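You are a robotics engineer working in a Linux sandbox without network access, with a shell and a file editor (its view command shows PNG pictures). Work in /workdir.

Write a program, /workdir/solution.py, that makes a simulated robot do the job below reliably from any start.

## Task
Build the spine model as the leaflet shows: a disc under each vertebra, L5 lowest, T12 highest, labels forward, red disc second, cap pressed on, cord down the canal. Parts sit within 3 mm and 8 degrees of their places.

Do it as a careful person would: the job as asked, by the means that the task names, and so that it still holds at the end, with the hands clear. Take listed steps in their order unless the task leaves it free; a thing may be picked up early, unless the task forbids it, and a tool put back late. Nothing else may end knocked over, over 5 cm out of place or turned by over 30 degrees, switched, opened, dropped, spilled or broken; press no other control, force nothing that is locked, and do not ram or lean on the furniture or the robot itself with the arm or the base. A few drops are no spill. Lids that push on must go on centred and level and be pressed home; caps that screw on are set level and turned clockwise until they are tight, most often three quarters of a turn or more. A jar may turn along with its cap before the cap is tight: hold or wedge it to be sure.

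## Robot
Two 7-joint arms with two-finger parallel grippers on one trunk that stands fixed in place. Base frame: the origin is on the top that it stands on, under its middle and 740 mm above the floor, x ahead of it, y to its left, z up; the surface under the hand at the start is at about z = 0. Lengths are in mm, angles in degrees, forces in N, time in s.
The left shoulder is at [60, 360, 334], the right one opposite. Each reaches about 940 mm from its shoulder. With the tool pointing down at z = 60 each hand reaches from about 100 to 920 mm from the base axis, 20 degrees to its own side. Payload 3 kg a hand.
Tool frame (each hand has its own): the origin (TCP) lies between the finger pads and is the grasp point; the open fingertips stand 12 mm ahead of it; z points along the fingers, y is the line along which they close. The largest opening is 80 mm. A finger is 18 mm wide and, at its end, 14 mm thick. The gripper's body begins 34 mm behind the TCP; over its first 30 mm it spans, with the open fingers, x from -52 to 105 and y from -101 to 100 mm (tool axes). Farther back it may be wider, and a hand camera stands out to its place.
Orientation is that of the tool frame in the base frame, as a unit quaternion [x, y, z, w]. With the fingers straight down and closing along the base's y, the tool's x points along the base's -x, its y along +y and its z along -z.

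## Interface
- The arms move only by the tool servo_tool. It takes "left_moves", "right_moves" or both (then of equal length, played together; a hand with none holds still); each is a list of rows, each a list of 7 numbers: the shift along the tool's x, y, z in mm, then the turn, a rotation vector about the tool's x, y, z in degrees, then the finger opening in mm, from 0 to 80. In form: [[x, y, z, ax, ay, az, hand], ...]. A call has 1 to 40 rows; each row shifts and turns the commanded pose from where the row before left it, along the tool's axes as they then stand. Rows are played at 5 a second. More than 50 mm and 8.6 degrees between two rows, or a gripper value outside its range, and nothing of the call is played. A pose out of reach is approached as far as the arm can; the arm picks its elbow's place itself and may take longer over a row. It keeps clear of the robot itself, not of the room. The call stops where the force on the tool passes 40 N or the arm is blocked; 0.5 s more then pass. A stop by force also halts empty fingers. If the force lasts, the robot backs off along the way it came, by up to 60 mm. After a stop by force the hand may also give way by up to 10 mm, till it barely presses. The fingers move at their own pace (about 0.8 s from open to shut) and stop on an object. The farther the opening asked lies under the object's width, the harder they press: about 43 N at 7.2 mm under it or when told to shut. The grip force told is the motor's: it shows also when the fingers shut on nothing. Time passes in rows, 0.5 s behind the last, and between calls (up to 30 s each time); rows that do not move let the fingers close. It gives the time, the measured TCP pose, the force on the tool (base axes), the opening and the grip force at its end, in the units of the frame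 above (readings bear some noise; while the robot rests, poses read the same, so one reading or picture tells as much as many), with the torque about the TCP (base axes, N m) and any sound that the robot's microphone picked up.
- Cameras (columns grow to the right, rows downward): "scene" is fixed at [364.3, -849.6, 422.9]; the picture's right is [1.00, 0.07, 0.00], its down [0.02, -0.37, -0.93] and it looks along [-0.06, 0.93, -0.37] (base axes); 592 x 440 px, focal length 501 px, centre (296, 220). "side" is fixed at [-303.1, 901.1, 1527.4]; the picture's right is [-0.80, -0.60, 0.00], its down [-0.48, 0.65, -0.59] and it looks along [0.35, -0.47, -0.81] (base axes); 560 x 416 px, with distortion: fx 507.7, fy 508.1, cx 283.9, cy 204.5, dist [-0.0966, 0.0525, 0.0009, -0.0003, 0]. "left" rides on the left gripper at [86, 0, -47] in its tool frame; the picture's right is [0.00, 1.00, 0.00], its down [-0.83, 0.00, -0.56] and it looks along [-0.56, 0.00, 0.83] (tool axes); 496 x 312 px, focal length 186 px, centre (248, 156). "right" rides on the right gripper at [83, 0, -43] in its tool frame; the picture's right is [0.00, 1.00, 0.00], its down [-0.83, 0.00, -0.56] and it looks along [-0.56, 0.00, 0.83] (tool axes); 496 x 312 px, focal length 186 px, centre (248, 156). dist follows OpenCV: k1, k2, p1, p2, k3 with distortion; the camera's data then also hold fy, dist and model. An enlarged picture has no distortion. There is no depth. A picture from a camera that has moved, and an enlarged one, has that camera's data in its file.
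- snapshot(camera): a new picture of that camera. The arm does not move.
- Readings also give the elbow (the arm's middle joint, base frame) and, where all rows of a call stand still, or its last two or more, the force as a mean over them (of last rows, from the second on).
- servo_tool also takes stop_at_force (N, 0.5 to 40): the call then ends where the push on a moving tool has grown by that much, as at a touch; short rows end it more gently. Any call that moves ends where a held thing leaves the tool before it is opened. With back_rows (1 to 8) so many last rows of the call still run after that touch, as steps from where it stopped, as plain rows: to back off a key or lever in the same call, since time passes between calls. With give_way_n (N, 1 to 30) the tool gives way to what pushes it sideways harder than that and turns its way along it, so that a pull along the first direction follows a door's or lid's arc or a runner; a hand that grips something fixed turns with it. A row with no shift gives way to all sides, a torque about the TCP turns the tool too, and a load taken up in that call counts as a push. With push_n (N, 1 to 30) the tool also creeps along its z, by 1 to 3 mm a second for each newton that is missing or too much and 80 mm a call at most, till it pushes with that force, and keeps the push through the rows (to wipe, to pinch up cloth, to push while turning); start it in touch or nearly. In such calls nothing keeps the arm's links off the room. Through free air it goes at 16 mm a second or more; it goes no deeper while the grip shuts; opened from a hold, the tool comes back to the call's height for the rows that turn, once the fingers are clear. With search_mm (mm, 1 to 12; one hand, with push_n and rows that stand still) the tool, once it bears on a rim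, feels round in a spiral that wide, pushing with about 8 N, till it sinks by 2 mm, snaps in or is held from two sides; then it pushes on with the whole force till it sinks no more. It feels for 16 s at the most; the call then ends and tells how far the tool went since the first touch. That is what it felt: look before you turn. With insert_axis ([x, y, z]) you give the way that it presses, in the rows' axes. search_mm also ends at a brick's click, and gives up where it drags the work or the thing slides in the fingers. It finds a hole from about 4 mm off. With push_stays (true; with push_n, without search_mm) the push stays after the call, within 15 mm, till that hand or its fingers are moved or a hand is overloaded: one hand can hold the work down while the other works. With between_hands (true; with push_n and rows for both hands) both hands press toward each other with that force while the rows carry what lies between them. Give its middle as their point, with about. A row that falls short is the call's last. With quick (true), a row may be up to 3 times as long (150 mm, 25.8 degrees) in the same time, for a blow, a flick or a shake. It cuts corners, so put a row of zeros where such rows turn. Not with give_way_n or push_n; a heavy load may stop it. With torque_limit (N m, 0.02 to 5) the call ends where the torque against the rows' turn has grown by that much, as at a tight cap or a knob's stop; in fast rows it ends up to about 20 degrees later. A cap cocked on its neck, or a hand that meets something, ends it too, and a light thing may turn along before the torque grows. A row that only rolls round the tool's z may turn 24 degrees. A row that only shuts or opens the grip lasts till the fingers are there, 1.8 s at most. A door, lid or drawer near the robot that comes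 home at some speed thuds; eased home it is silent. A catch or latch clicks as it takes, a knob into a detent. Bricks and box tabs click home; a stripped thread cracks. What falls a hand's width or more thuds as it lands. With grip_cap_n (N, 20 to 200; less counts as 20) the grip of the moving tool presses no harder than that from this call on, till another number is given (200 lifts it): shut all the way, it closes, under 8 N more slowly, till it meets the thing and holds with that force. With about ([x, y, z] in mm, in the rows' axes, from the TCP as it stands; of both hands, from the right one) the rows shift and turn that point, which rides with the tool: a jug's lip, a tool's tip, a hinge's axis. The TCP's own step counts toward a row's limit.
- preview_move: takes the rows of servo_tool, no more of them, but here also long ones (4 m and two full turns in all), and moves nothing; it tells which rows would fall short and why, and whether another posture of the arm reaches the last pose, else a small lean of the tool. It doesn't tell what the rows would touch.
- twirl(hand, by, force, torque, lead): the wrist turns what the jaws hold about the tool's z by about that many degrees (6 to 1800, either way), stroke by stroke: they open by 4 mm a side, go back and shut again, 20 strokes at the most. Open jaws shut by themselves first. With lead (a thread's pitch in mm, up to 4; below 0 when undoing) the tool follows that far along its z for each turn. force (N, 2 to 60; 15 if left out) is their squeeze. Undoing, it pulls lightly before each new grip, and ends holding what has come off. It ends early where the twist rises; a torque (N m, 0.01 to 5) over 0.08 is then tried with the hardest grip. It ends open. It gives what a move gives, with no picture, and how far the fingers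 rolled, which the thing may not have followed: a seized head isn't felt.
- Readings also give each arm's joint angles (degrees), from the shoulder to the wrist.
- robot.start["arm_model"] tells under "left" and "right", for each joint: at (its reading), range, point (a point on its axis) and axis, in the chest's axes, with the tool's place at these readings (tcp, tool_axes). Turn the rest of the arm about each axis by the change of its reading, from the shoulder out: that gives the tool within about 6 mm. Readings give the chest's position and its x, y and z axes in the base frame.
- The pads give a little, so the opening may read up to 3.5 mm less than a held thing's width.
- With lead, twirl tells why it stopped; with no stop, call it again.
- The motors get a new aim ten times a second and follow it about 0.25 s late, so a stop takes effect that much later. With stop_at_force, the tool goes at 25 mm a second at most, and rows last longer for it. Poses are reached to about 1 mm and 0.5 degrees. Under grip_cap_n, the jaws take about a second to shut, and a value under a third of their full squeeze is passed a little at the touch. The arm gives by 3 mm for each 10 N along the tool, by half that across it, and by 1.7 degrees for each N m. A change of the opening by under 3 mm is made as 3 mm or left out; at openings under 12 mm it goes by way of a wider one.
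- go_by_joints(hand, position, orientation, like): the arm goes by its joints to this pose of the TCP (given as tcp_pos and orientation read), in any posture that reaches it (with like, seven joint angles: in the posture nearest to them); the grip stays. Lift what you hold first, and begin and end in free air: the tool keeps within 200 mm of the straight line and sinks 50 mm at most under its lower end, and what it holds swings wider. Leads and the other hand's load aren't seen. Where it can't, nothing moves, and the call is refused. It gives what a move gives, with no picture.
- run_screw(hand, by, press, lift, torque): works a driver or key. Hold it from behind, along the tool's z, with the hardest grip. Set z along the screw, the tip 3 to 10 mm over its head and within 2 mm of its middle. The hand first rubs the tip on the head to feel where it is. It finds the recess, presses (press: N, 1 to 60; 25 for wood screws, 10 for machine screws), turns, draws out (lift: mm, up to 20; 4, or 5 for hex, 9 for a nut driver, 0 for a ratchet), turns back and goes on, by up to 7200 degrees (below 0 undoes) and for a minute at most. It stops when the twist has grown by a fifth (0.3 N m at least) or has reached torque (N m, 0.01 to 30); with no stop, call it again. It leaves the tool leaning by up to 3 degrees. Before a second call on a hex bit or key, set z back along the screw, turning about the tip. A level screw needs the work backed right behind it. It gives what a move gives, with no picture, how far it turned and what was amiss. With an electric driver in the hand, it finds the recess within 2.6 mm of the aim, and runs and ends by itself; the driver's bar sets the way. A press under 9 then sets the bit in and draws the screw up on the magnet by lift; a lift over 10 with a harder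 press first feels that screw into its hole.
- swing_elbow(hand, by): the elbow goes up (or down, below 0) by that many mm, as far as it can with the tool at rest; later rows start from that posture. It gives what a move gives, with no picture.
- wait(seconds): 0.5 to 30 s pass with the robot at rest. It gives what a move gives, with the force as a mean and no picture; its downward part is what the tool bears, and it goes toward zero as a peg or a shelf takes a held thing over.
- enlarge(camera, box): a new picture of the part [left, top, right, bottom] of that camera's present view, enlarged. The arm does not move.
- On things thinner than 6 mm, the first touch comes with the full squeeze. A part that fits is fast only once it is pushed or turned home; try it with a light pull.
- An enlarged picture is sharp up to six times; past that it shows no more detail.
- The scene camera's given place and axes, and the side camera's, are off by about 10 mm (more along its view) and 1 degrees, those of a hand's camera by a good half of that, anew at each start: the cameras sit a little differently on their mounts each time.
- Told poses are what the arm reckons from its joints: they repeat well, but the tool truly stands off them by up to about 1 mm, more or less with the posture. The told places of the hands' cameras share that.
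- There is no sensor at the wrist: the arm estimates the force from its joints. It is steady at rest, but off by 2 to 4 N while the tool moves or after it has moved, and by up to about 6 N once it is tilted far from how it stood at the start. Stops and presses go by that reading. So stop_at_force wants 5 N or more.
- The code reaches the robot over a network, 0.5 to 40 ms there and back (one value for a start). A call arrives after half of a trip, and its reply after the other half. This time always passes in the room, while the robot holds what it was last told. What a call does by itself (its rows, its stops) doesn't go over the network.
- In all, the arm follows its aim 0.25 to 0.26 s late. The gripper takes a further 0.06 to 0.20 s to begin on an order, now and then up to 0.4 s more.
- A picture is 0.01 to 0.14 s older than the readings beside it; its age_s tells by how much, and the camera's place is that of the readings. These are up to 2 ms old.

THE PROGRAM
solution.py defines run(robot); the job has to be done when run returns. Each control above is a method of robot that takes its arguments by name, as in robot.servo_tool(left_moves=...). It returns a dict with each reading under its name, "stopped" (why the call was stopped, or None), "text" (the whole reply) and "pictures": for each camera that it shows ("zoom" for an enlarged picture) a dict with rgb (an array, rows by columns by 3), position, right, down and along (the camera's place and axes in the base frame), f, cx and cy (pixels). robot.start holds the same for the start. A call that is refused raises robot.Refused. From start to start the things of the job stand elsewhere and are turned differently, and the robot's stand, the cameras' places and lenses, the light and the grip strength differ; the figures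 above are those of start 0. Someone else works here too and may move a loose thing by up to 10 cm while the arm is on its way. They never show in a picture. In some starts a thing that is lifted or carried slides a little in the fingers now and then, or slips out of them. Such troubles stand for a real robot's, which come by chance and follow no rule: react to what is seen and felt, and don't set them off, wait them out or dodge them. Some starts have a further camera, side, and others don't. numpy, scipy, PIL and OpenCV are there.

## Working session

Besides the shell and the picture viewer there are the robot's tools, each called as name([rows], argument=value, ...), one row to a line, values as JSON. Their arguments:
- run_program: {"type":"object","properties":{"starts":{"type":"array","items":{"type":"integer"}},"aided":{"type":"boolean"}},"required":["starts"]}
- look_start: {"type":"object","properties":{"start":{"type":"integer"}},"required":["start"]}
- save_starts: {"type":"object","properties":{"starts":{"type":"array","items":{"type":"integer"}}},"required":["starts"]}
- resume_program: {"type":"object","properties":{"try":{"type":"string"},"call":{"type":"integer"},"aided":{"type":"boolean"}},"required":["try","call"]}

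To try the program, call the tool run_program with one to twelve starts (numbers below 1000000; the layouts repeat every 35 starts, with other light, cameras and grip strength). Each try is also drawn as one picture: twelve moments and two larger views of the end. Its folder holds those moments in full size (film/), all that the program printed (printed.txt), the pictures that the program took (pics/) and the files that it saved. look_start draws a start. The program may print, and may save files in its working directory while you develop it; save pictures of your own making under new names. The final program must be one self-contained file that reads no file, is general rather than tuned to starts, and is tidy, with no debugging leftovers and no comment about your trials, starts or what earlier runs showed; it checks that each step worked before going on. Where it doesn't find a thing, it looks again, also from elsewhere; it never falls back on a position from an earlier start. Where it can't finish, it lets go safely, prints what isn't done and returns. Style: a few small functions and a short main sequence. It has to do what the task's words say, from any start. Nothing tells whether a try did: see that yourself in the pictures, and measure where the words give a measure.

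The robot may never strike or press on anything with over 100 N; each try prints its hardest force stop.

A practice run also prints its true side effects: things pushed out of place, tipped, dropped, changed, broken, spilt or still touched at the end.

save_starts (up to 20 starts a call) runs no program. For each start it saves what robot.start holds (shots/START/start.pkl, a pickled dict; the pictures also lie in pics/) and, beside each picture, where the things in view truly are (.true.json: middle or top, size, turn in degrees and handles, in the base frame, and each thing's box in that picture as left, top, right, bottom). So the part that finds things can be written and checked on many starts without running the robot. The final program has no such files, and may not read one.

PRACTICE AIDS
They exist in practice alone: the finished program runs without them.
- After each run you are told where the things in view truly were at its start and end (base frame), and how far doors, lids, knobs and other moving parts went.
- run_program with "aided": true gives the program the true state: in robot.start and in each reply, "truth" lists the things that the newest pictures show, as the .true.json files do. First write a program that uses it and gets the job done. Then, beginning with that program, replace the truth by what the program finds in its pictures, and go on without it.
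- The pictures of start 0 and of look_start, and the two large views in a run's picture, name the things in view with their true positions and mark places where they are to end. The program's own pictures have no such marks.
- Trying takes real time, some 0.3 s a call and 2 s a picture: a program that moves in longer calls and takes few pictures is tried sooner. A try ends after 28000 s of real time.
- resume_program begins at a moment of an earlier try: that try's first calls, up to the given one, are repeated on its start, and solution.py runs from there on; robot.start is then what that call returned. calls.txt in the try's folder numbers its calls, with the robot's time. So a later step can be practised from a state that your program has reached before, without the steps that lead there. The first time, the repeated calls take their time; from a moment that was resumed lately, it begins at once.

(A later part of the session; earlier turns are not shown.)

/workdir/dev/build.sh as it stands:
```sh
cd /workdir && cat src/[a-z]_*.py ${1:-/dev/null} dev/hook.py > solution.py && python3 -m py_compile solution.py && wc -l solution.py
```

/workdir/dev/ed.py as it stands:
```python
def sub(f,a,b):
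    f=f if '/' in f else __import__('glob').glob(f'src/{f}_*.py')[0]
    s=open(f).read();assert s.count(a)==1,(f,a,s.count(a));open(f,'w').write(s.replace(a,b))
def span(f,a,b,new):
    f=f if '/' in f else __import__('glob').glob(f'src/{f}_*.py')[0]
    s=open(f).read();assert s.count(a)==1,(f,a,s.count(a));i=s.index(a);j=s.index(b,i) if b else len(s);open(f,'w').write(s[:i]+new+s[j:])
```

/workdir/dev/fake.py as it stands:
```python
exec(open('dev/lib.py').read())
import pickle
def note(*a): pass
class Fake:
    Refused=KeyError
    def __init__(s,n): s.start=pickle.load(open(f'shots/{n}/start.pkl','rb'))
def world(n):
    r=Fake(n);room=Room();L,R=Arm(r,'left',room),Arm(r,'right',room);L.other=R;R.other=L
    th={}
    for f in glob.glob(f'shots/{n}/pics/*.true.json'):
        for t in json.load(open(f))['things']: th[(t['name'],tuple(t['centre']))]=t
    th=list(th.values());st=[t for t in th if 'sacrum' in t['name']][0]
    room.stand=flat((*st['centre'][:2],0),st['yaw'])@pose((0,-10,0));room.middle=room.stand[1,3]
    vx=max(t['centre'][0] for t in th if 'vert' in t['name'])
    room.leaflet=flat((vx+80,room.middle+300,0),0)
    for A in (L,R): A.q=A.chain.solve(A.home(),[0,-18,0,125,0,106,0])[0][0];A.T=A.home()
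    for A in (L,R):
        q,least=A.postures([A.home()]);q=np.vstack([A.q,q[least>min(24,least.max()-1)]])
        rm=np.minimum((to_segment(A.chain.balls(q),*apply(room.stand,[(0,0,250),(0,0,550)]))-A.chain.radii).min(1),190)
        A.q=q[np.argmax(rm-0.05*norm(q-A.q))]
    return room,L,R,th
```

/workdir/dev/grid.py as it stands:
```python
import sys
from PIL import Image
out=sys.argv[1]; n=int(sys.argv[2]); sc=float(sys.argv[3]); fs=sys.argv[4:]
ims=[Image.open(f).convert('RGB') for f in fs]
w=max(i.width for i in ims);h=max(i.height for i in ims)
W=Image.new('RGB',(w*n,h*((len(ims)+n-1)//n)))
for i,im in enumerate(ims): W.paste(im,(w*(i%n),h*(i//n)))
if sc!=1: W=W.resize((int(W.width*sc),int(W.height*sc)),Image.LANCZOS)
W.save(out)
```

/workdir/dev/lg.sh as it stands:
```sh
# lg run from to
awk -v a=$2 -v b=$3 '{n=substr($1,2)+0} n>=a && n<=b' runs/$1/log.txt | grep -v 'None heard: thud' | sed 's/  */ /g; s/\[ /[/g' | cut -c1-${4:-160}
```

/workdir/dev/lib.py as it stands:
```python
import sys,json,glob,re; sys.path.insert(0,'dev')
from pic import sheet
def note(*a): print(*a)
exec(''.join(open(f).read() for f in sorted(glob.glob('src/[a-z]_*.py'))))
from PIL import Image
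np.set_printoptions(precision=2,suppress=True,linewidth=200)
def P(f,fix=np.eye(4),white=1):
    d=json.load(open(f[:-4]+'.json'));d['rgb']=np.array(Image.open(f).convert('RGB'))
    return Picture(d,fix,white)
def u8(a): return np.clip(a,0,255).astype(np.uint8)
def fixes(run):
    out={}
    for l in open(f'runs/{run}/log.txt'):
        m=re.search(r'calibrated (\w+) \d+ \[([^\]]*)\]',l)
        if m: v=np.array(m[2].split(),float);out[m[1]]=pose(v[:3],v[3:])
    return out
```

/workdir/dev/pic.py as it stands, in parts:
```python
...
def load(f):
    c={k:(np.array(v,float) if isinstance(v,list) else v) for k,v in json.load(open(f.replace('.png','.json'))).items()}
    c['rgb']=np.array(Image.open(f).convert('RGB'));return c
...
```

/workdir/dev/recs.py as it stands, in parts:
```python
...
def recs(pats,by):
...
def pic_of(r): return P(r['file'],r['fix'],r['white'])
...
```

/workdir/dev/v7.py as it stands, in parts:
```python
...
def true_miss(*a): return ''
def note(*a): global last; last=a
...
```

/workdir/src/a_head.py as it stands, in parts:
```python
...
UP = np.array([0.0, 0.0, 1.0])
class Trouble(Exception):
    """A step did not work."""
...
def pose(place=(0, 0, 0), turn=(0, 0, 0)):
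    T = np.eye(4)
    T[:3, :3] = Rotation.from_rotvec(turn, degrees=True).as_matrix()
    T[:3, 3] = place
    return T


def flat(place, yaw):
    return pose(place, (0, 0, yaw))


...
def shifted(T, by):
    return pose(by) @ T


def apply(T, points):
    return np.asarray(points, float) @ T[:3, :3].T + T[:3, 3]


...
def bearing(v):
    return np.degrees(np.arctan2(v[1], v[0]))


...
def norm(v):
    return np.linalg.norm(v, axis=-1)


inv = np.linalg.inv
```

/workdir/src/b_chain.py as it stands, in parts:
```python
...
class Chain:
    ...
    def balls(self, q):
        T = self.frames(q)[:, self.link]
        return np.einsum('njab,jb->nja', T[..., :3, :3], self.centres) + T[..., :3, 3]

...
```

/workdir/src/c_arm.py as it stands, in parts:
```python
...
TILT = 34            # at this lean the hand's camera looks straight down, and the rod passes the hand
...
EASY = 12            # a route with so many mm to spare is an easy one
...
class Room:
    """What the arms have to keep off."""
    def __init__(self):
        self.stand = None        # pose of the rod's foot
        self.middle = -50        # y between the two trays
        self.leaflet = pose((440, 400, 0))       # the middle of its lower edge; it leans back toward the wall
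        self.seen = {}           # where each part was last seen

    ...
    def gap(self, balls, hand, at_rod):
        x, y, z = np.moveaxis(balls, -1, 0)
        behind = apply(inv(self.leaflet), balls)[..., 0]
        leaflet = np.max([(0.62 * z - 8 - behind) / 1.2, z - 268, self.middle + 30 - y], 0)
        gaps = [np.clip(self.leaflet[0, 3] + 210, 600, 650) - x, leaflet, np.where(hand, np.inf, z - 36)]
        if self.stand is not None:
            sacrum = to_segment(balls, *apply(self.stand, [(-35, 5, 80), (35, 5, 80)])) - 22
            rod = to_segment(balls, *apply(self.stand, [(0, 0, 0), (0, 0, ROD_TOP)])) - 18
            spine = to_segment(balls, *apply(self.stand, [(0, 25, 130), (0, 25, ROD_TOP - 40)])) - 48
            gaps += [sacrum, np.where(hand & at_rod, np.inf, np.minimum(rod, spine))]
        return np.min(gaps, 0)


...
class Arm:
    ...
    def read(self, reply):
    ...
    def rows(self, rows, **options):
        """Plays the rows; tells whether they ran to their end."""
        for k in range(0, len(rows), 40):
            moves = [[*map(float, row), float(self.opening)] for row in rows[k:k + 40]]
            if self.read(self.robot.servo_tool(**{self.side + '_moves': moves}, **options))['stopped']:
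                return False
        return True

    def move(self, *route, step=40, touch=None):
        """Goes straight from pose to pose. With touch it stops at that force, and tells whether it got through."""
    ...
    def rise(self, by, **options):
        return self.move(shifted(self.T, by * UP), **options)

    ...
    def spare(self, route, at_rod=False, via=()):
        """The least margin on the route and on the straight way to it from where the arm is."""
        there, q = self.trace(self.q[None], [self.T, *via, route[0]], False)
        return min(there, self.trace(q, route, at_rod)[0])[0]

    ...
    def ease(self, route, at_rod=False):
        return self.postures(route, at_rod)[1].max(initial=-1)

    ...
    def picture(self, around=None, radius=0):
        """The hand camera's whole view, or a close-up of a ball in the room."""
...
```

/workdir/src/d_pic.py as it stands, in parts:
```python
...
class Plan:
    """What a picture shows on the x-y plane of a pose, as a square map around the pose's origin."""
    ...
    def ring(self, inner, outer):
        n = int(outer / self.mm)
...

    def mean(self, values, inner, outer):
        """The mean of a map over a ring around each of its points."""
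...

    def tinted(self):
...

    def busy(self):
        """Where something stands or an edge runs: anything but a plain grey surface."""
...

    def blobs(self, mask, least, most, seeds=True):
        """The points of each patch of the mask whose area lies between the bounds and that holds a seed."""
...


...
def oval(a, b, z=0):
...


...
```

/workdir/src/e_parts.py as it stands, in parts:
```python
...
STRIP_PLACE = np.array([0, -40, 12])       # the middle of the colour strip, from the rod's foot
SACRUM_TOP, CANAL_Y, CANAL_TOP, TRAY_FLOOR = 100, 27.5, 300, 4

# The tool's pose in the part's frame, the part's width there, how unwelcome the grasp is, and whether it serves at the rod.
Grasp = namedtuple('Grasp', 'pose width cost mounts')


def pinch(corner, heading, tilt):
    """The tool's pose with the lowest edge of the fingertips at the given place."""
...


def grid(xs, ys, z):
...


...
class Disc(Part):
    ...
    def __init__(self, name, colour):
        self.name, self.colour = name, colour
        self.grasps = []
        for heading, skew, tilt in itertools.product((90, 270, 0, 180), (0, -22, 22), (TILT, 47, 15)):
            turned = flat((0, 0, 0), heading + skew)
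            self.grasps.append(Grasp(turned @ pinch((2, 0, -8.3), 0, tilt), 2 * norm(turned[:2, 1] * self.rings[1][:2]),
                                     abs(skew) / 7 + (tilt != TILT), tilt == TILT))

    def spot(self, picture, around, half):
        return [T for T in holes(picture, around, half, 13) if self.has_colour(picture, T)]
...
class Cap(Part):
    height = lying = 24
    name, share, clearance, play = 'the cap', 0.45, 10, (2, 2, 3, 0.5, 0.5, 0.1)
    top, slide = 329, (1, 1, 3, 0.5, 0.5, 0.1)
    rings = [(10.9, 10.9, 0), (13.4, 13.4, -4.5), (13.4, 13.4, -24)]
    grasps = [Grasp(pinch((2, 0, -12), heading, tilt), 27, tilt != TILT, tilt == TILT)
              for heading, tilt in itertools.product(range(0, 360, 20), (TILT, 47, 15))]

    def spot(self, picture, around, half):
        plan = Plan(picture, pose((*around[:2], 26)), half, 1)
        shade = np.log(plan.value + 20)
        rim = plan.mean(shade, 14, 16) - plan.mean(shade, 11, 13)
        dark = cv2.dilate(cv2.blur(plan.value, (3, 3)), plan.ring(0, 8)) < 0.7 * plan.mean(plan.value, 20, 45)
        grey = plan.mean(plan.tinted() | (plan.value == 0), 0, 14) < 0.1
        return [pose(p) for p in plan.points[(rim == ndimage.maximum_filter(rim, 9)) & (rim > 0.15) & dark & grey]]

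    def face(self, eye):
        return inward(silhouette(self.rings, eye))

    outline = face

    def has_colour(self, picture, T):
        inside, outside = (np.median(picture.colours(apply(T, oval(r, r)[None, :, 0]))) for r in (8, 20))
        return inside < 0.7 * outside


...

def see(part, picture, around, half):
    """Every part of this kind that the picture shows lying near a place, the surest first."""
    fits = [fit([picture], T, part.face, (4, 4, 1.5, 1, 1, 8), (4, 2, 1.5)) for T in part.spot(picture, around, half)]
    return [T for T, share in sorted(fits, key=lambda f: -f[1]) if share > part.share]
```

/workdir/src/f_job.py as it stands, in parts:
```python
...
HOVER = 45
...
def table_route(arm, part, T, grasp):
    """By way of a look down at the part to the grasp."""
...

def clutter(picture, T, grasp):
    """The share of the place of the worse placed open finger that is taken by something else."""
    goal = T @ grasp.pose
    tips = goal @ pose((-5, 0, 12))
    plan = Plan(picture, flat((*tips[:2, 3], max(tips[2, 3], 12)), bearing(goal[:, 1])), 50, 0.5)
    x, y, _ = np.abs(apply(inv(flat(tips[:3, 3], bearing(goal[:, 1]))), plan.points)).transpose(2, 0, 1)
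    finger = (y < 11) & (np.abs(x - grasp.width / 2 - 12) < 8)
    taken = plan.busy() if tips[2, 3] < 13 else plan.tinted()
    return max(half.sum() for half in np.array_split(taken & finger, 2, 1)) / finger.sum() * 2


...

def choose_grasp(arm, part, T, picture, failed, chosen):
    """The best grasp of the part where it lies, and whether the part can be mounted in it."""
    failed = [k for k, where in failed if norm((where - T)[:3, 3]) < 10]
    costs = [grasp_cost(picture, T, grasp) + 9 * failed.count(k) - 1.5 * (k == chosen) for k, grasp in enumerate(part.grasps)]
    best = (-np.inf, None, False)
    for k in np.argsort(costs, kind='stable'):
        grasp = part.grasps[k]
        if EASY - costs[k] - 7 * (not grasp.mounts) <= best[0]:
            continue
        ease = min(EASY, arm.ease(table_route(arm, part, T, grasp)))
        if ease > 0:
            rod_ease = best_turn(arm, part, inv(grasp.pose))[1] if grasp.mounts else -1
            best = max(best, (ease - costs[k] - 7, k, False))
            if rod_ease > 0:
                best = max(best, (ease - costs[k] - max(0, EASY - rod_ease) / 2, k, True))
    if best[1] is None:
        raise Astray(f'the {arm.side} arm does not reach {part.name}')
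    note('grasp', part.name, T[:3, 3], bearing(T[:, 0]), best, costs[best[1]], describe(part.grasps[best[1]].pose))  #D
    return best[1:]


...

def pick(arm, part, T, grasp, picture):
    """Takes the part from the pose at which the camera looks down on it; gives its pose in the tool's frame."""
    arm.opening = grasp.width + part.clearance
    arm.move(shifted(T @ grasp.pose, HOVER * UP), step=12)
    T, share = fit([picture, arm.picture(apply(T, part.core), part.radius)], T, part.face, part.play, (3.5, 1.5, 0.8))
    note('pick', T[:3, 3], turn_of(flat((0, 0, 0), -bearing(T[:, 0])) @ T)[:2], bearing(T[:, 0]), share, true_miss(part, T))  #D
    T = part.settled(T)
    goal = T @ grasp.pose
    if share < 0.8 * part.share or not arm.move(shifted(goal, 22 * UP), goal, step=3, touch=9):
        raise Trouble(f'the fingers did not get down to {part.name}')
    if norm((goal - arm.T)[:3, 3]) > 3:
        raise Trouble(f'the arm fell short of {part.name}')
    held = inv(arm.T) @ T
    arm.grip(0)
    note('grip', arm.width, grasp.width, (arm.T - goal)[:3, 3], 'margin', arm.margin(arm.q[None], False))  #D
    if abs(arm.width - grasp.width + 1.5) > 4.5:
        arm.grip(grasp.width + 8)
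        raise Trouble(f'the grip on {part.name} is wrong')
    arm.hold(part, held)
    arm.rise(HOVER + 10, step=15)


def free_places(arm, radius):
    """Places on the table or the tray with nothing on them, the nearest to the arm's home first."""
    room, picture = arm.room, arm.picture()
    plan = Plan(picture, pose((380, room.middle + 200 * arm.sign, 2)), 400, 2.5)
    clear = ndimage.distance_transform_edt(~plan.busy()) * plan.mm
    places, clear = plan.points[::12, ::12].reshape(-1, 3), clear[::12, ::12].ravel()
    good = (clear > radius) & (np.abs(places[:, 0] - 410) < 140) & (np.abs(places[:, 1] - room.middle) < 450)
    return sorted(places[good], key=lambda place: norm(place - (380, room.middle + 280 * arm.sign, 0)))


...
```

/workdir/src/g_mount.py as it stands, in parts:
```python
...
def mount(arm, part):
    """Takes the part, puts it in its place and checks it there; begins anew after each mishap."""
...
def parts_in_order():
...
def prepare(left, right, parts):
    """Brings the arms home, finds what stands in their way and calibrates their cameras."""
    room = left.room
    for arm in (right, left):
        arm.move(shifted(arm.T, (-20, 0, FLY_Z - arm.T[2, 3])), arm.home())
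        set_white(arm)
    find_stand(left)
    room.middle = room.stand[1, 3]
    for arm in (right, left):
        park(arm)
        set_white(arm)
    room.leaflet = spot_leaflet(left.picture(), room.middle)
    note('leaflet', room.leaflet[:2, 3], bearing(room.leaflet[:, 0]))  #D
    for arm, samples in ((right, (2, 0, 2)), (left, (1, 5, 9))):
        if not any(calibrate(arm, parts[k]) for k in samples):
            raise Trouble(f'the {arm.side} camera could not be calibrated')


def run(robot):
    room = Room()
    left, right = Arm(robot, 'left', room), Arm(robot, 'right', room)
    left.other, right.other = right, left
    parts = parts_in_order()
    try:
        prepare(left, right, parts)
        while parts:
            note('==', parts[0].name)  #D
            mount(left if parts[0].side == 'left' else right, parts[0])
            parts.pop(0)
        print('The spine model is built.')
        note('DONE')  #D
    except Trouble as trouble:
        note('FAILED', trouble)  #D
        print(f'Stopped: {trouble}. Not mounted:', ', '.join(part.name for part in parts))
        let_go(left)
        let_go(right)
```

```bash
cd /workdir && python3 - <<'E'
exec(open('dev/ed.py').read())
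sub('e',"pinch((2, 0, -12), heading","pinch((2, 0, -10), heading")
sub('e',"(0, -22, 22), (TILT, 47, 15)):","(0, -12, 12, -28, 28), (TILT, 47, 15)):")
sub('e',"""abs(skew) / 7 + (tilt != TILT), tilt == TILT))
""","""abs(skew) / 7 + (tilt != TILT), tilt == TILT))
        self.grasps += [Grasp(pinch((0, 0, 0), heading, tilt), 0, 6, False) for tilt in (TILT, 55) for heading in range(0, 360, 20)]
""")
sub('e',"and whether it serves at the rod.\n","and whether it serves at the rod.\n# A width of 0 stands for the shut fingers laid on the part's top, to drag it.\n")
span('f',"def clutter(","def choose_grasp",'''def clutter(picture, goal, width):
    """The share of the place of the worse placed open finger that is taken by a tray's rim or by another part."""
    plan = Plan(picture, flat((*goal[:2, 3], max(RIM, goal[2, 3] - 8)), bearing(goal[:, 1])), 52, 1)
    x, y, z = np.moveaxis(apply(inv(goal), plan.points), -1, 0)
    finger = (np.abs(x) < 11) & (np.abs(np.abs(y) - width / 2 - 12) < 8) & (z < 14)
    taken = plan.busy() if apply(goal, (-9, 0, 12))[2] < RIM else plan.tinted()
    return max(taken[finger & (side * y > 0)].mean() for side in (-1, 1))


def grasp_cost(picture, T, grasp):
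    goal = T @ grasp.pose
    lowest = apply(goal, grid((-9, 9), (-grasp.width / 2 - 12, grasp.width / 2 + 12), 12))[..., 2].min()
    crowded = max(0, clutter(picture, goal, grasp.width) - 0.06) if grasp.width else 0
    return grasp.cost + 50 * crowded + 3 * (lowest < TRAY_FLOOR + 1) + 10 * max(0, 1 - lowest)


''')
sub('e',"SACRUM_TOP, CANAL_Y, CANAL_TOP, TRAY_FLOOR = 100, 27.5, 300, 4","SACRUM_TOP, CANAL_Y, CANAL_TOP = 100, 27.5, 300\nTRAY_FLOOR, RIM = 4, 13")
sub('f',"def free_places(",'''def drag(arm, part, T, grasp):
    """Draws a disc that the fingers cannot get round into the open, with the shut fingers on its top."""
    plan, goal = Plan(arm.picture(T[:3, 3], 100), T, 80, 1), T @ grasp.pose
    own = norm(apply(inv(T), plan.points)[..., :2] / part.rings[1][:2]) < 1.2
    clear = np.minimum(ndimage.distance_transform_edt(own | ~plan.busy()), 40)
    ways = oval(1, 1)[::3, 0]
    room = sum(ndimage.map_coordinates(clear, 80 + far * ways.T[1::-1]) for far in (8, 16, 24))
    ends = [shifted(goal, 24 * T[:3, :3] @ way) for way in ways]
    end = ends[np.argmax(room + [2 * min(EASY, arm.spare([goal, end])) for end in ends])]
    arm.opening = 0
    arm.move(shifted(goal, HOVER * UP), shifted(goal, 15 * UP), step=12)
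    arm.rise(-19, step=1, touch=6)
    note('drag', (arm.T - goal)[:3, 3], arm.force, (end - goal)[:3, 3])  #D
    if (arm.T - goal)[2, 3] > 2:
        raise Trouble(f'the fingers did not get down to {part.name}')
    step = arm.T[:3, :3].T @ (end - goal)[:3, 3] / 10
    arm.rows([[*step, 0, 0, 0]] * 10, push_n=6, insert_axis=(-arm.T[2, :3]).tolist())
    note('dragged', (arm.T - goal)[:3, 3], arm.force, true_miss(part, T))  #D
    arm.rise(HOVER, step=15)


def free_places(''')
sub('f',"""        pick(arm, part, T, grasp, picture)
""","""        if not grasp.width:
            drag(arm, part, T, grasp)
            continue
        pick(arm, part, T, grasp, picture)
""")
E
cat > dev/res.py <<'E'
"""res.py RUN CALL first last [body.py]: builds a solution that resumes there and mounts parts[first:last]"""
import sys,pickle,os,numpy as np
run,call=sys.argv[1].replace('_','_start'),int(sys.argv[2])
f=open(f'runs/{run}/rec.pkl','rb');S={}
while True:
    try: r=pickle.load(f)
    except Exception: break
    if r['n']>call: break
    S[r['side']]=(r['fix'].tolist(),np.array(r['white']).tolist());room=r['room']
n=int(run.split('start')[1]);st=pickle.load(open(f'shots/{n%35}/start.pkl','rb'))
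body=open(sys.argv[5]).read() if len(sys.argv)>5 else f'''
def body(robot,room,L,R,parts):
    for part in parts[{sys.argv[3]}:{sys.argv[4]}]:
        note('==',part.name);mount(L if part.side=='left' else R,part)
    note('DONE')
'''
open('dev/extra.py','w').write(f'''
def run(robot):
    r=robot.wait(seconds=0.5);robot.start=dict(robot.start,**{{k:v for k,v in r.items() if k!='pictures'}})
    robot.start['pictures']={{s:robot.snapshot(camera=s)['pictures'][s] for s in ('left','right')}}
    robot.start.setdefault('arm_model',{st['arm_model']!r})
    room=Room();L,R=Arm(robot,'left',room),Arm(robot,'right',room);L.other=R;R.other=L
    room.stand=np.array({room['stand'].tolist()});room.middle={float(room['middle'])};room.leaflet=np.array({room['leaflet'].tolist()})
    for A in (L,R): A.camera_fix,A.white=map(np.array,{S!r}[A.side])
    body(robot,room,L,R,parts_in_order())
'''+body)
os.system('sh dev/build.sh dev/extra.py')
E
python3 dev/res.py 021_32 487 10 11
```

```text
1331 solution.py
```

resume_program(try="021_start32", call=487, aided=true)

```text
start 32: the program ran to its end; ended at 1270 s after 457 calls; force stops 0; side effects: pyjama top is still touched; picture: runs/022_start32/film.png
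truly, at the start (base frame, mm): sacrum stand middle [290.0, 53.0, 161.0], turned 111.0 degrees; spinal disc middle [186.0, -394.0, 5.0], turned -166.0 degrees; purple-tipped vertebra middle [355.0, 352.0, 20.0], turned -82.0 degrees; bulging disc middle [301.0, -206.0, 9.0], turned -96.0 degrees; blue-tipped vertebra middle [241.0, 441.0, 20.0], turned -91.0 degrees; spinal disc middle [233.0, -140.0, 9.0], turned -86.0 degrees; green-tipped vertebra middle [361.0, 250.0, 20.0], turned -87.0 degrees; spinal disc middle [301.0, -272.0, 9.0], turned -81.0 degrees; yellow-tipped vertebra middle [248.0, 346.0, 20.0], turned -82.0 degrees; spinal disc middle [233.0, -206.0, 9.0], turned -96.0 degrees; orange-tipped vertebra middle [358.0, 478.0, 20.0], turned -106.0 degrees; spinal disc middle [301.0, -140.0, 9.0], turned -86.0 degrees; red-tipped vertebra middle [228.0, 236.0, 20.0], turned 70.0 degrees; spinal cord rod middle [381.0, -228.0, 18.0], turned 180.0 degrees; end cap middle [224.0, -329.0, 16.0], turned 145.0 degrees; health booklet middle [684.0, -76.0, 388.0], turned -90.0 degrees
truly, at the end (base frame, mm): sacrum stand middle [291.0, 53.0, 161.0], turned 111.0 degrees; spinal disc middle [133.0, -435.0, 5.0], turned -164.0 degrees; purple-tipped vertebra middle [277.0, 46.0, 125.0], turned 114.0 degrees; bulging disc middle [300.0, 56.0, 139.0], turned -65.0 degrees; blue-tipped vertebra middle [276.0, 47.0, 159.0], turned 111.0 degrees; spinal disc middle [300.0, 57.0, 240.0], turned -68.0 degrees; green-tipped vertebra middle [276.0, 47.0, 193.0], turned 110.0 degrees; spinal disc middle [300.0, 56.0, 105.0], turned -69.0 degrees; yellow-tipped vertebra middle [275.0, 47.0, 227.0], turned 110.0 degrees; spinal disc middle [300.0, 56.0, 173.0],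 turned -69.0 degrees; orange-tipped vertebra middle [275.0, 47.0, 261.0], turned 110.0 degrees; spinal disc middle [300.0, 56.0, 207.0], turned -67.0 degrees; red-tipped vertebra middle [228.0, 236.0, 20.0], turned 70.0 degrees; spinal cord rod middle [381.0, -228.0, 18.0], turned 180.0 degrees; end cap middle [224.0, -329.0, 16.0], turned 145.0 degrees; teal pyjama top middle [135.0, -568.0, 25.0], its own corners (two of the hem, then the upper outer ends) [[62.0, -571.0, 2.0], [122.0, -579.0, 1.0], [169.0, -663.0, 1.0], [82.0, -484.0, 5.0]], the middle of its top edge [227.0, -562.0, 4.0], 20% lying open
Traceback (most recent call last):
  File "solution.py", line 1320, in run
    try: _run(_Robot(robot))
         ~~~~^^^^^^^^^^^^^^^
  File "solution.py", line 1281, in run
    body(robot,room,L,R,parts_in_order())
    ~~~~^^^^^^^^^^^^^^^^^^^^^^^^^^^^^^^^^
  File "solution.py", line 1285, in body
    note('==',part.name);mount(L if part.side=='left' else R,part)
                         ~~~~~^^^^^^^^^^^^^^^^^^^^^^^^^^^^^^^^^^^^
  File "solution.py", line 1210, in mount
    raise Trouble(f'{part.name} could not be mounted')
<run_path>.Trouble: a blue disc could not be mounted
```

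```bash
cd /workdir && sh dev/lg.sh $(ls runs | tail -1) 0 900 150 | grep -v "way\|swung" | head -40; grep -A40 "== the cord" runs/021_*/log.txt | grep "load\|landed" | cut -c10-170 | sed 's/  */ /g'
```

```text
[3 555s] == a blue disc
[10 556s] grasp a blue disc [185.62 -393.04 13.75] -165.99 (-1.0, 85.0, 0.0) 6.0 y3 h140 t55
[13 563s] grasp a blue disc [186.31 -393.8 10.18] -165.54 (0.5, 85.0, 0.0) 4.5 y3 h140 t55
[16 570s] ! servo_tool stopped in row 17 (right hand): the force on the tool changed by as much as was asked; the commanded pose now lies on the row's
[16 570s] drag [-0.33 0.11 -0.24] [2.7 -2.7 2. ] [-17.13 -16.81 0. ]
[17 572s] dragged [-17.63 -16.59 -0.24] [3.6 -0.7 4.7] TRUE[21.1 12.3 -0.2] yaw-0 tilt0
[23 577s] grasp a blue disc [168.42 -409.84 13.77] -165.66 (-2.5, 85.0, 0.0) 6.0 y3 h140 t55
[25 584s] grasp a blue disc [169.26 -410.66 10.18] -165.5 (-0.5, 85.0, 0.0) 4.5 y3 h140 t55
[28 591s] ! servo_tool stopped in row 19 (right hand): the force on the tool changed by as much as was asked; the commanded pose now lies on the row's
[28 591s] drag [0.32 0.27 -0.24] [1.5 -2.5 0.9] [-6.41 -23.13 0. ]
[29 593s] dragged [-6.68 -22.33 -0.34] [1.7 0.4 5.8] TRUE[12.6 19.8 -0.2] yaw-1 tilt0
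[35 599s] grasp a blue disc [161.97 -432.48 13.72] -165.93 (-1.0, 84.0, 0.0) 6.0 y4 h120 t55
[38 606s] grasp a blue disc [162.11 -433.56 10.16] -165.7 (0.5, 84.0, 0.0) 4.5 y4 h120 t55
[41 613s] ! servo_tool stopped in row 18 (right hand): the force on the tool changed by as much as was asked; the commanded pose now lies on the row's
[41 613s] drag [-0.67 0.2 -0.21] [1. -0.7 2.1] [-23.11 6.49 0. ]
[42 618s] dragged [-19.77 5.2 0.49] [1.8 0. 8.3] TRUE[15.7 -7.7 -0.2] yaw1 tilt0
[43 618s] short [33.7 -0.57 -24.06] [-0. 0. 0.] [49. 60. -60. 160. 61. 86. -46.] [146.1 -431.1 28.5]
[43 618s] TROUBLE the right arm did not get where it was sent
[44 621s] AGAIN
[54 634s] park right 93.22 190.0 [101.2 47.3 -119.5 123.8 20.7 114. -35.8]
[58 638s] stand [299.75 56.79] 110.91
[65 645s] grasp a blue disc [142.14 -427.76 13.8 ] -165.03 (-11.8, 84.0, 0.0) 6.0 y4 h120 t55
[67 652s] grasp a blue disc [145.13 -429.79 10.32] -165.26 (-9.7, 84.0, 0.0) 4.5 y4 h120 t55
[70 662s] ! servo_tool stopped in row 18 (right hand): the force on the tool changed by as much as was asked; the commanded pose now lies on the row's
[70 662s] drag [-0.01 -0.09 0.33] [0.6 -2.1 1. ] [-23.21 -6.1 0. ]
[71 665s] dragged [-7.21 -2.29 0.63] [2.4 -1.7 4.4] TRUE[6.7 1.5 -0.3] yaw0 tilt0
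[81 674s] grasp a blue disc [134.67 -428.46 13.85] -164.87 (-12.8, 84.0, 0.0) 6.0 y4 h120 t55
[83 683s] grasp a blue disc [139.21 -432.6 10.19] -164.83 (-19.3, 84.0, 0.0) 13.5 y4 h120 t55
[86 694s] ! servo_tool stopped in row 18 (right hand): the force on the tool changed by as much as was asked; the commanded pose now lies on the row's
[86 694s] drag [0.88 0.79 -0.04] [1.4 -2. 1.1] [-23.16 -6.28 0. ]
[87 696s] dragged [-3.42 -0.41 0.56] [2. -0.4 9.3] TRUE[2.5 0.8 -0.2] yaw1 tilt0
[98 707s] grasp a blue disc [132.08 -430.19 13.83] -164.04 (-22.0, 84.0, 0.0) 15.0 y4 h120 t55
[100 716s] grasp a blue disc [136.98 -435.96 10.1 ] -163.91 (-19.1, 84.0, 0.0) 13.5 y4 h120 t55
[103 725s] ! servo_tool stopped in row 18 (right hand): the force on the tool changed by as much as was asked; the commanded pose now lies on the row'
[103 725s] drag [-0.65 -1.2 -0.36] [1.9 -1.2 3.5] [-24. -0.46 0. ]
[104 726s] dragged [-3.05 -1.3 -0.26] [3.7 -0.9 6.4] TRUE[1.4 -2.4 -0.1] yaw-0 tilt0
[105 727s] short [29.78 0.15 -22.15] [-0.14 0.02 0.05] [74. -29. -135. 165. -33. 59. 25.] [136.4 -440.1 32. ]
[105 727s] TROUBLE the right arm did not get where it was sent
[106 727s] AGAIN
[122 745s] stand [299.72 56.46] 110.92
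start10/log.txt-[696 801s] load [ 0.04 -0. -1.32] [-0.21 -0. 0.05] 0.5 8.8 TRUE[ 0.1 -1.8 1.4] yaw75 tilt1
start12/log.txt-[703 795s] load [-0.16 0. 0.89] [ 0.71 -0. -0.27] 0.43 9.2 TRUE[ 0.1 0.4 -2.7] yaw75 tilt0
start13/log.txt-[674 773s] load [ 0.11 0. -2.22] [0.89 0. 0.25] 0.5 8.8 TRUE[ 0.3 -0.7 1.1] yaw75 tilt0
start14/log.txt-[753 843s] load [-0.42 0. -3.17] [ 0.87 -0. -0.16] 0.49 8.8 TRUE[ 0.2 -1. 1.4] yaw75 tilt0
start15/log.txt-[634 716s] load [ 0.66 0. -3.07] [0.15 0. 0.26] 0.43 8.7 TRUE[ 0.2 -4.8 0.2] yaw75 tilt1
start16/log.txt-[713 812s] load [ 0.61 0. -2.41] [ 0.72 -0. -0.1 ] 0.5 9.0 TRUE[-0.3 -0.5 0.3] yaw75 tilt0
start17/log.txt-[660 736s] load [-0.89 0. -2.43] [ 0.9 -0. -0.3] 0.49 9.2 TRUE[-0.1 0.1 1.1] yaw75 tilt0
```

```bash
cd /workdir && python3 - <<'E'
import json,glob,numpy as np,collections
c=collections.defaultdict(list)
for n in range(35):
    th={}
    for f in glob.glob(f'shots/{n}/pics/*.true.json'):
        for t in json.load(open(f))['things']: th[(t['name'],tuple(t['centre']))]=t
    for t in th.values():
        if not any(k in t['name'] for k in ('vert','disc','cap','cord','sacrum','booklet')): c[t['name']].append((n,*map(int,t['centre'])))
print(dict(c))
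E
rm -f pics/a.png; python3 dev/grid.py pics/a.png 4 0.68 $(for r in 018_start6 021_start14 021_start12 021_start15 021_start16 021_start17 020_start7 020_start8 020_start9 020_start11 018_start2 018_start4; do ls runs/$r/pics/*right.png | sed -n 3p; done)
```

```text
{}
```

View /workdir/pics/a.png

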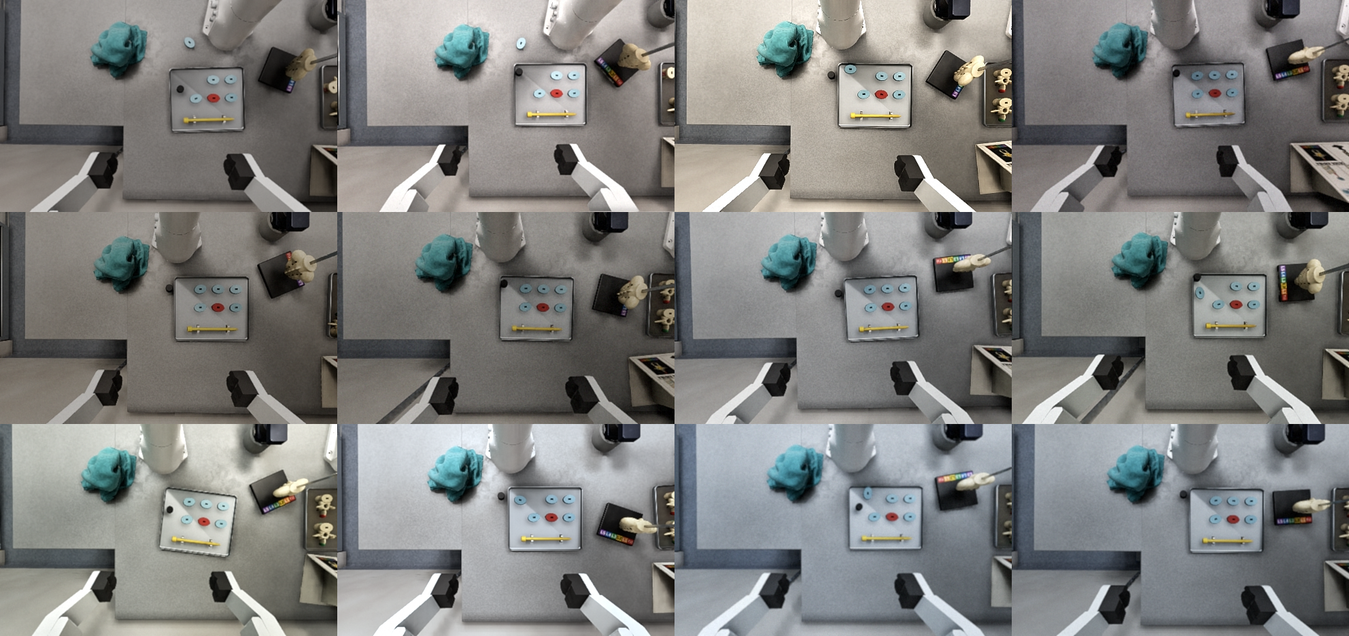

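```bash
cd /workdir && python3 - <<'E'
exec(open('dev/ed.py').read())
span('f',"    ways = oval(1, 1)[::3, 0]","    arm.opening = 0",'''
    def merit(way):
        room = ndimage.map_coordinates(clear, 80 + np.outer(way[1::-1], np.linspace(0, 1, 4)))
        end = shifted(goal, T[:3, :3] @ way)
        return (room.min() > min(room[0], 22) - 2 and arm.spare([goal, end]) > -2,
                room.sum() + 2 * min(200, norm(end[:2, 3] - arm.chain.shoulder[:2])))

    shift = T[:3, :3] @ max(oval(24, 24)[::3, 0], key=merit)
''')
sub('f',"arm.force, (end - goal)[:3, 3])","arm.force, shift)")
sub('f',"arm.T[:3, :3].T @ (end - goal)[:3, 3] / 10","arm.T[:3, :3].T @ shift / 10")
sub('c',"        self.seen = {} ","        self.heaps = []          # middle and radius of other things that lie on the table\n        self.seen = {} ")
sub('c',"        if self.stand is not None:\n            sacrum","        gaps += [np.maximum(norm(balls[..., :2] - middle) - radius, z - 45) for middle, radius in self.heaps]\n        if self.stand is not None:\n            sacrum")
sub('e',"def see(part,",'''def spot_heaps(picture):
    """The middle and radius of each coloured thing on the table that is too large to be a part."""
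    plan = Plan(picture, pose((*picture.pose[:2, 3], 25)), 320, 4)
    mask = ndimage.binary_opening(plan.tinted(), plan.ring(0, 45))
    return [(blob[:, :2].mean(0), plan.mm * np.sqrt(len(blob) / np.pi)) for blob in plan.blobs(mask, 8000, 50000)]


def see(part,''')
sub('g',"    note('leaflet', room.leaflet[:2, 3], bearing(room.leaflet[:, 0]))","    room.heaps = spot_heaps(right.picture())\n    note('leaflet', room.leaflet[:2, 3], bearing(room.leaflet[:, 0]), room.heaps)")
sub('dev/res.py',"    body(robot,room","    room.heaps=spot_heaps(R.picture()) if R.T[2,3]>350 else [];note(room.heaps)\n    body(robot,room")
E
cat > dev/v9.py <<'E'
exec(open('dev/recs.py').read())
k=0
for r in recs(['020_*','021_*'],['set_white']):
    if r['side']=='right' and r['room']['stand'] is not None:
        p=pic_of(r);rgb=Plan(p,pose(p.pose[:3,3]*(1,1,0)-(80,0,0)),180,4).rgb.reshape(-1,3);r['white']=np.median(rgb/rgb[:,1:2],0)
        print(r['id'],[(m.round().tolist(),round(q)) for m,q in spot_heaps(pic_of(r))],end=' ')
E
python3 dev/v9.py; python3 dev/res.py 021_32 487 10 11
```

```text
020_10:13 [([153.0, -563.0], 63)] 020_11:13 [([137.0, -573.0], 72)] 020_13:13 [([141.0, -691.0], 60)] 020_31:13 [([100.0, -619.0], 70)] 020_32:13 [([138.0, -586.0], 64)] 020_7:13 [([143.0, -587.0], 66)] 020_8:13 [([131.0, -586.0], 66)] 020_9:13 [([147.0, -587.0], 68)] 021_10:13 [([154.0, -561.0], 63)] 021_12:13 [([139.0, -584.0], 68)] 021_13:13 [([139.0, -691.0], 59)] 021_14:17 [([145.0, -767.0], 70)] 021_15:13 [([132.0, -598.0], 59)] 021_16:13 [([146.0, -577.0], 63)] 021_17:13 [([141.0, -593.0], 66)] 021_32:13 [([139.0, -588.0], 65)] 1346 solution.py
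```

resume_program(try="021_start32", call=487, aided=true)

```text
start 32: the program ran to its end; ended at 887 s after 240 calls; force stops 0; side effects: none; picture: runs/023_start32/film.png
truly, at the start (base frame, mm): sacrum stand middle [290.0, 53.0, 161.0], turned 111.0 degrees; spinal disc middle [186.0, -394.0, 5.0], turned -166.0 degrees; purple-tipped vertebra middle [355.0, 352.0, 20.0], turned -82.0 degrees; bulging disc middle [301.0, -206.0, 9.0], turned -96.0 degrees; blue-tipped vertebra middle [241.0, 441.0, 20.0], turned -91.0 degrees; spinal disc middle [233.0, -140.0, 9.0], turned -86.0 degrees; green-tipped vertebra middle [361.0, 250.0, 20.0], turned -87.0 degrees; spinal disc middle [301.0, -272.0, 9.0], turned -81.0 degrees; yellow-tipped vertebra middle [248.0, 346.0, 20.0], turned -82.0 degrees; spinal disc middle [233.0, -206.0, 9.0], turned -96.0 degrees; orange-tipped vertebra middle [358.0, 478.0, 20.0], turned -106.0 degrees; spinal disc middle [301.0, -140.0, 9.0], turned -86.0 degrees; red-tipped vertebra middle [228.0, 236.0, 20.0], turned 70.0 degrees; spinal cord rod middle [381.0, -228.0, 18.0], turned 180.0 degrees; end cap middle [224.0, -329.0, 16.0], turned 145.0 degrees; health booklet middle [684.0, -76.0, 388.0], turned -90.0 degrees
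truly, at the end (base frame, mm): sacrum stand middle [291.0, 53.0, 161.0], turned 111.0 degrees; spinal disc middle [179.0, 12.0, 5.0], turned -65.0 degrees; purple-tipped vertebra middle [277.0, 46.0, 125.0], turned 114.0 degrees; bulging disc middle [300.0, 56.0, 139.0], turned -65.0 degrees; blue-tipped vertebra middle [276.0, 47.0, 159.0], turned 111.0 degrees; spinal disc middle [300.0, 57.0, 240.0], turned -68.0 degrees; green-tipped vertebra middle [276.0, 47.0, 193.0], turned 110.0 degrees; spinal disc middle [300.0, 56.0, 105.0], turned -69.0 degrees; yellow-tipped vertebra middle [275.0, 47.0, 227.0], turned 110.0 degrees; spinal disc middle [300.0, 56.0, 173.0], turned -69.0 degrees; orange-tipped vertebra middle [275.0, 47.0, 261.0], turned 110.0 degrees; spinal disc middle [300.0, 56.0, 207.0], turned -67.0 degrees; red-tipped vertebra middle [228.0, 236.0, 20.0], turned 70.0 degrees; spinal cord rod middle [381.0, -228.0, 18.0], turned 180.0 degrees; end cap middle [224.0, -329.0, 16.0], turned 145.0 degrees; health booklet middle [684.0, 274.0, 388.0], turned -90.0 degrees
Traceback (most recent call last):
  File "solution.py", line 1335, in run
    try: _run(_Robot(robot))
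         ~~~~^^^^^^^^^^^^^^^
  File "solution.py", line 1296, in run
    body(robot,room,L,R,parts_in_order())
    ~~~~^^^^^^^^^^^^^^^^^^^^^^^^^^^^^^^^^
  File "solution.py", line 1300, in body
    note('==',part.name);mount(L if part.side=='left' else R,part)
                         ~~~~~^^^^^^^^^^^^^^^^^^^^^^^^^^^^^^^^^^^^
  File "solution.py", line 1223, in mount
    raise Trouble(f'{part.name} could not be mounted')
<run_path>.Trouble: a blue disc could not be mounted
```

```bash
cd /workdir && sh dev/lg.sh $(ls runs | tail -1) 0 900 120 | grep -v "way\|swung" | head -30
```

```text
[4 555s] [(array([133.08, -591.22]), np.float64(59.49458743754555))]
[4 555s] == a blue disc
[11 557s] grasp a blue disc [185.68 -392.9 13.82] -166.14 (-1.0, 85.0, 0.0) 6.0 y3 h140 t55
[14 563s] grasp a blue disc [186.33 -394. 10.19] -165.41 (0.5, 85.0, 0.0) 4.5 y3 h140 t55
[17 570s] ! servo_tool stopped in row 19 (right hand): the force on the tool changed by as much as was asked; the comman
[17 570s] drag [-0.05 -0.6 -0.25] [3.1 -1.9 1.7] [-17.09 -16.85 0. ]
[18 573s] dragged [-17.45 -17.3 -0.45] [4.2 -0.1 4.1] TRUE[21.1 12.1 -0.2] yaw-1 tilt0
[24 578s] grasp a blue disc [168.34 -409.74 13.76] -165.68 (-2.6, 85.0, 0.0) 6.0 y3 h140 t55
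[26 585s] grasp a blue disc [169.08 -410.53 10.18] -165.48 (-0.7, 85.0, 0.0) 4.5 y3 h140 t55
[29 593s] ! servo_tool stopped in row 17 (right hand): the force on the tool changed by as much as was asked; the comman
[29 593s] drag [0.11 -0.16 -0.24] [1.5 -1.8 0.7] [6.02 -23.23 0. ]
[30 595s] dragged [6.81 -22.56 -0.24] [1. 0.1 5.5] TRUE[-0.1 23.2 -0.2] yaw-1 tilt0
[36 600s] grasp a blue disc [175.38 -432.21 13.77] -165.78 (-1.8, 86.0, 0.0) 6.0 y2 h160 t55
[38 608s] grasp a blue disc [176.05 -433.14 10.14] -165.79 (0.1, 86.0, 0.0) 4.5 y2 h160 t55
[41 616s] ! servo_tool stopped in row 18 (right hand): the force on the tool changed by as much as was asked; the comman
[41 616s] drag [-0.3 -0.39 -0.29] [0.6 -0.4 1.6] [-20.95 -11.71 0. ]
[42 618s] dragged [-20.5 -12.49 -0.09] [3.3 1.5 5. ] TRUE[23.3 6.3 -0.1] yaw-0 tilt0
[52 627s] grasp a blue disc [155.14 -444.16 13.74] -165.33 (-12.3, 86.0, 0.0) 6.0 y2 h160 t55
[54 633s] grasp a blue disc [156.07 -445.27 10.23] -165.56 (-10.6, 86.0, 0.0) 4.5 y2 h160 t55
[56 637s] short [-23.68 -4.21 23.87] [-0.09 0.28 0.09] [-22. 7. -0. 167. -15. 60. -2.] [166.9 -442.1 72.6]
[56 637s] TROUBLE the right arm did not get where it was sent
[57 638s] AGAIN
[69 652s] stand [299.73 56.52] 110.95
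[76 658s] grasp a blue disc [155.2 -443.76 13.72] -165.31 (-18.6, 1.0, 0.0) 12.29 y5 h90 t47
[78 664s] grasp a blue disc [155.48 -444.97 10.16] -165.52 (-20.9, 1.0, 0.0) 14.69 y5 h90 t47
[80 669s] pick [155.58 -444.99 10.46] [-0.57 0.07] -165.78 0.98 TRUE[0.6 -0.1 -0.5] yaw-0 tilt0
[82 674s] grip 44.3 46.0 [0.68 -0.52 0.72] margin [1.08]
[83 675s] set down [310. -209.46 2. ] -165.78 42
[84 690s] AGAIN
[96 704s] stand [299.89 56.44] 110.91
```

```bash
cd /workdir && sh dev/lg.sh $(ls runs | tail -1) 83 900 140 | grep -v "] way\|swung\|AGAIN\|stand" | head -24
```

```text
[83 675s] set down [310. -209.46 2. ] -165.78 42
[83 675s] TROUBLE the right arm finds no clear way
[119 736s] ! servo_tool stopped in row 6 (right hand): the held thing left the tool; the commanded pose is now the measured one heard: thud
[119 736s] TROUBLE a blue disc slipped out of the fingers
[135 749s] grasp a blue disc [200.79 16.67 13.76] 115.18 (-12.8, 86.0, 0.0) 6.0 y2 h160 t55
[137 757s] grasp a blue disc [200.07 19.54 10.49] 116.22 (-11.5, 86.0, 0.0) 4.5 y2 h160 t55
[140 766s] ! servo_tool stopped in row 17 (right hand): the force on the tool changed by as much as was asked; the commanded pose now lies o
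[140 766s] drag [-0.28 0.9 0.05] [0.4 -0.5 -0.1] [-23.54 -4.67 0. ]
[141 769s] dragged [-22.58 -4. -0.05] [1.8 -0.9 3.6] TRUE[2.5 22.2 -0.5] yaw-1 tilt180
[154 781s] TROUBLE the right arm does not reach a blue disc
[167 798s] TROUBLE the left arm does not reach a blue disc
[182 815s] TROUBLE the right arm does not reach a blue disc
[195 833s] TROUBLE the left arm does not reach a blue disc
[210 851s] TROUBLE the right arm does not reach a blue disc
[225 870s] TROUBLE the left arm does not reach a blue disc
[240 887s] TROUBLE the right arm does not reach a blue disc
[240 887s] Traceback (most recent call last):
[240 887s] cpu 99.43
```

```bash
cd /workdir && sh dev/lg.sh 023_start32 83 119 140 | cut -c1-110; sed -n '/^ *\(82\|83\|84\|85\|117\|118\|119\) /p' runs/023_start32/calls.txt; head -2 runs/023_start32/calls.txt
cat > dev/feas5.py <<'E'
exec(open('dev/fake.py').read())
n=int(sys.argv[1]);room,L,R,th=world(n);D=parts_in_order()[0];print(n,room.stand[:2,3],bearing(room.stand[:,0]))
G=[g for g in D.grasps if g.width and g.cost<1.5]
for x in range(460,99,-45):
    o=f'{x} '
    for dy in range(135,-136,-45):
        T=flat((x,room.middle+dy,10),20)
        c=[sum(A.ease(table_route(A,D,T,g))>0 for g in G) for A in (L,R)]
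        o+=f' {c[0]:x}/{c[1]:x}'
    print(o,flush=True)
E
export OMP_NUM_THREADS=1; (timeout 560 python3 dev/feas5.py 32 > /tmp/a.txt &  timeout 560 python3 dev/feas5.py 10 > /tmp/b.txt; wait); paste /tmp/a.txt /tmp/b.txt
```

```text
[83 675s] set down [310. -209.46 2. ] -165.78 42
[83 675s] way 29 -3.0 0.9 121.57
[83 675s] swung right -inf 27.46 104 [-36. 0. -21. 173. 17. 54. 3.]
[83 675s] way 29 -3.0 0.9 118.17
[83 675s] swung right -inf 27.41 104 [-36. 0. -21. 173. 17. 54. 3.]
[83 675s] way 29 -3.0 0.9 119.25
[83 675s] swung right -inf 27.39 104 [-36. 0. -21. 173. 17. 54. 3.]
[83 675s] way 29 -3.0 0.9 119.76
[83 675s] swung right -inf 27.53 104 [-36. 0. -21. 173. 17. 54. 3.]
[83 675s] way 29 -3.0 0.9 111.13
[83 675s] swung right -inf 27.56 104 [-36. 0. -21. 173. 17. 54. 3.]
[83 675s] TROUBLE the right arm finds no clear way
[84 690s] AGAIN
[84 690s] way 7 7.59 -0.6 71.92
[89 698s] swung right 77.62 77.81 132 [-8. -18. 7. 126. 1. 106. -1.]
[96 704s] stand [299.89 56.44] 110.91
[102 713s] TROUBLE the stand is no longer where it was
[103 716s] AGAIN
[111 725s] stand [299.46 56.24] 110.91
[117 733s] TROUBLE the stand is no longer where it was
[118 735s] AGAIN
[119 736s] ! servo_tool stopped in row 6 (right hand): the held thing left the tool; the commanded pose is now
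[119 736s] TROUBLE a blue disc slipped out of the fingers
[119 736s] AGAIN
82 80.5 s servo_tool
83 81.6 s servo_tool
84 82.9 s servo_tool
85 86.8 s servo_tool
117 116.5 s enlarge
118 120.2 s servo_tool
119 121.6 s servo_tool
1 3.0 s servo_tool
2 3.0 s snapshot
32 [299.34  56.58] 111.00000000000001	10 [207.57  29.15] 121.0
460  0/0 0/0 0/0 2/2 3/4 5/6 8/8	460  0/0 0/0 0/0 2/2 4/6 6/8 9/a
415  0/0 0/0 0/0 2/2 4/4 4/4 7/8	415  1/1 0/0 0/0 2/2 5/7 8/a 9/b
370  5/4 3/3 0/0 0/0 2/2 5/6 6/6	370  5/4 5/4 5/5 7/6 7/7 7/8 a/b
325  5/5 5/3 0/0 0/0 0/0 1/1 3/3	325  9/8 8/8 5/5 3/3 5/5 6/6 7/a
280  5/4 1/0 0/0 0/0 0/0 2/2 4/4	280  6/5 6/5 2/2 1/1 4/4 4/5 6/6
235  2/4 0/0 0/0 0/0 0/0 2/2 4/4	235  4/4 4/2 0/0 0/0 0/0 1/1 2/2
190  3/5 1/2 1/1 0/0 0/0 2/2 3/3	190  4/3 1/1 0/0 0/0 0/0 0/0 2/2
145  2/3 1/1 1/1 0/0 0/0 2/2 2/2	145  2/2 0/0 0/0 0/0 0/0 1/1 2/1
100  0/0 1/4 0/0 0/0 0/0 0/0 1/1	100  2/3 0/0 0/0 0/0 0/0 0/0 0/0
```

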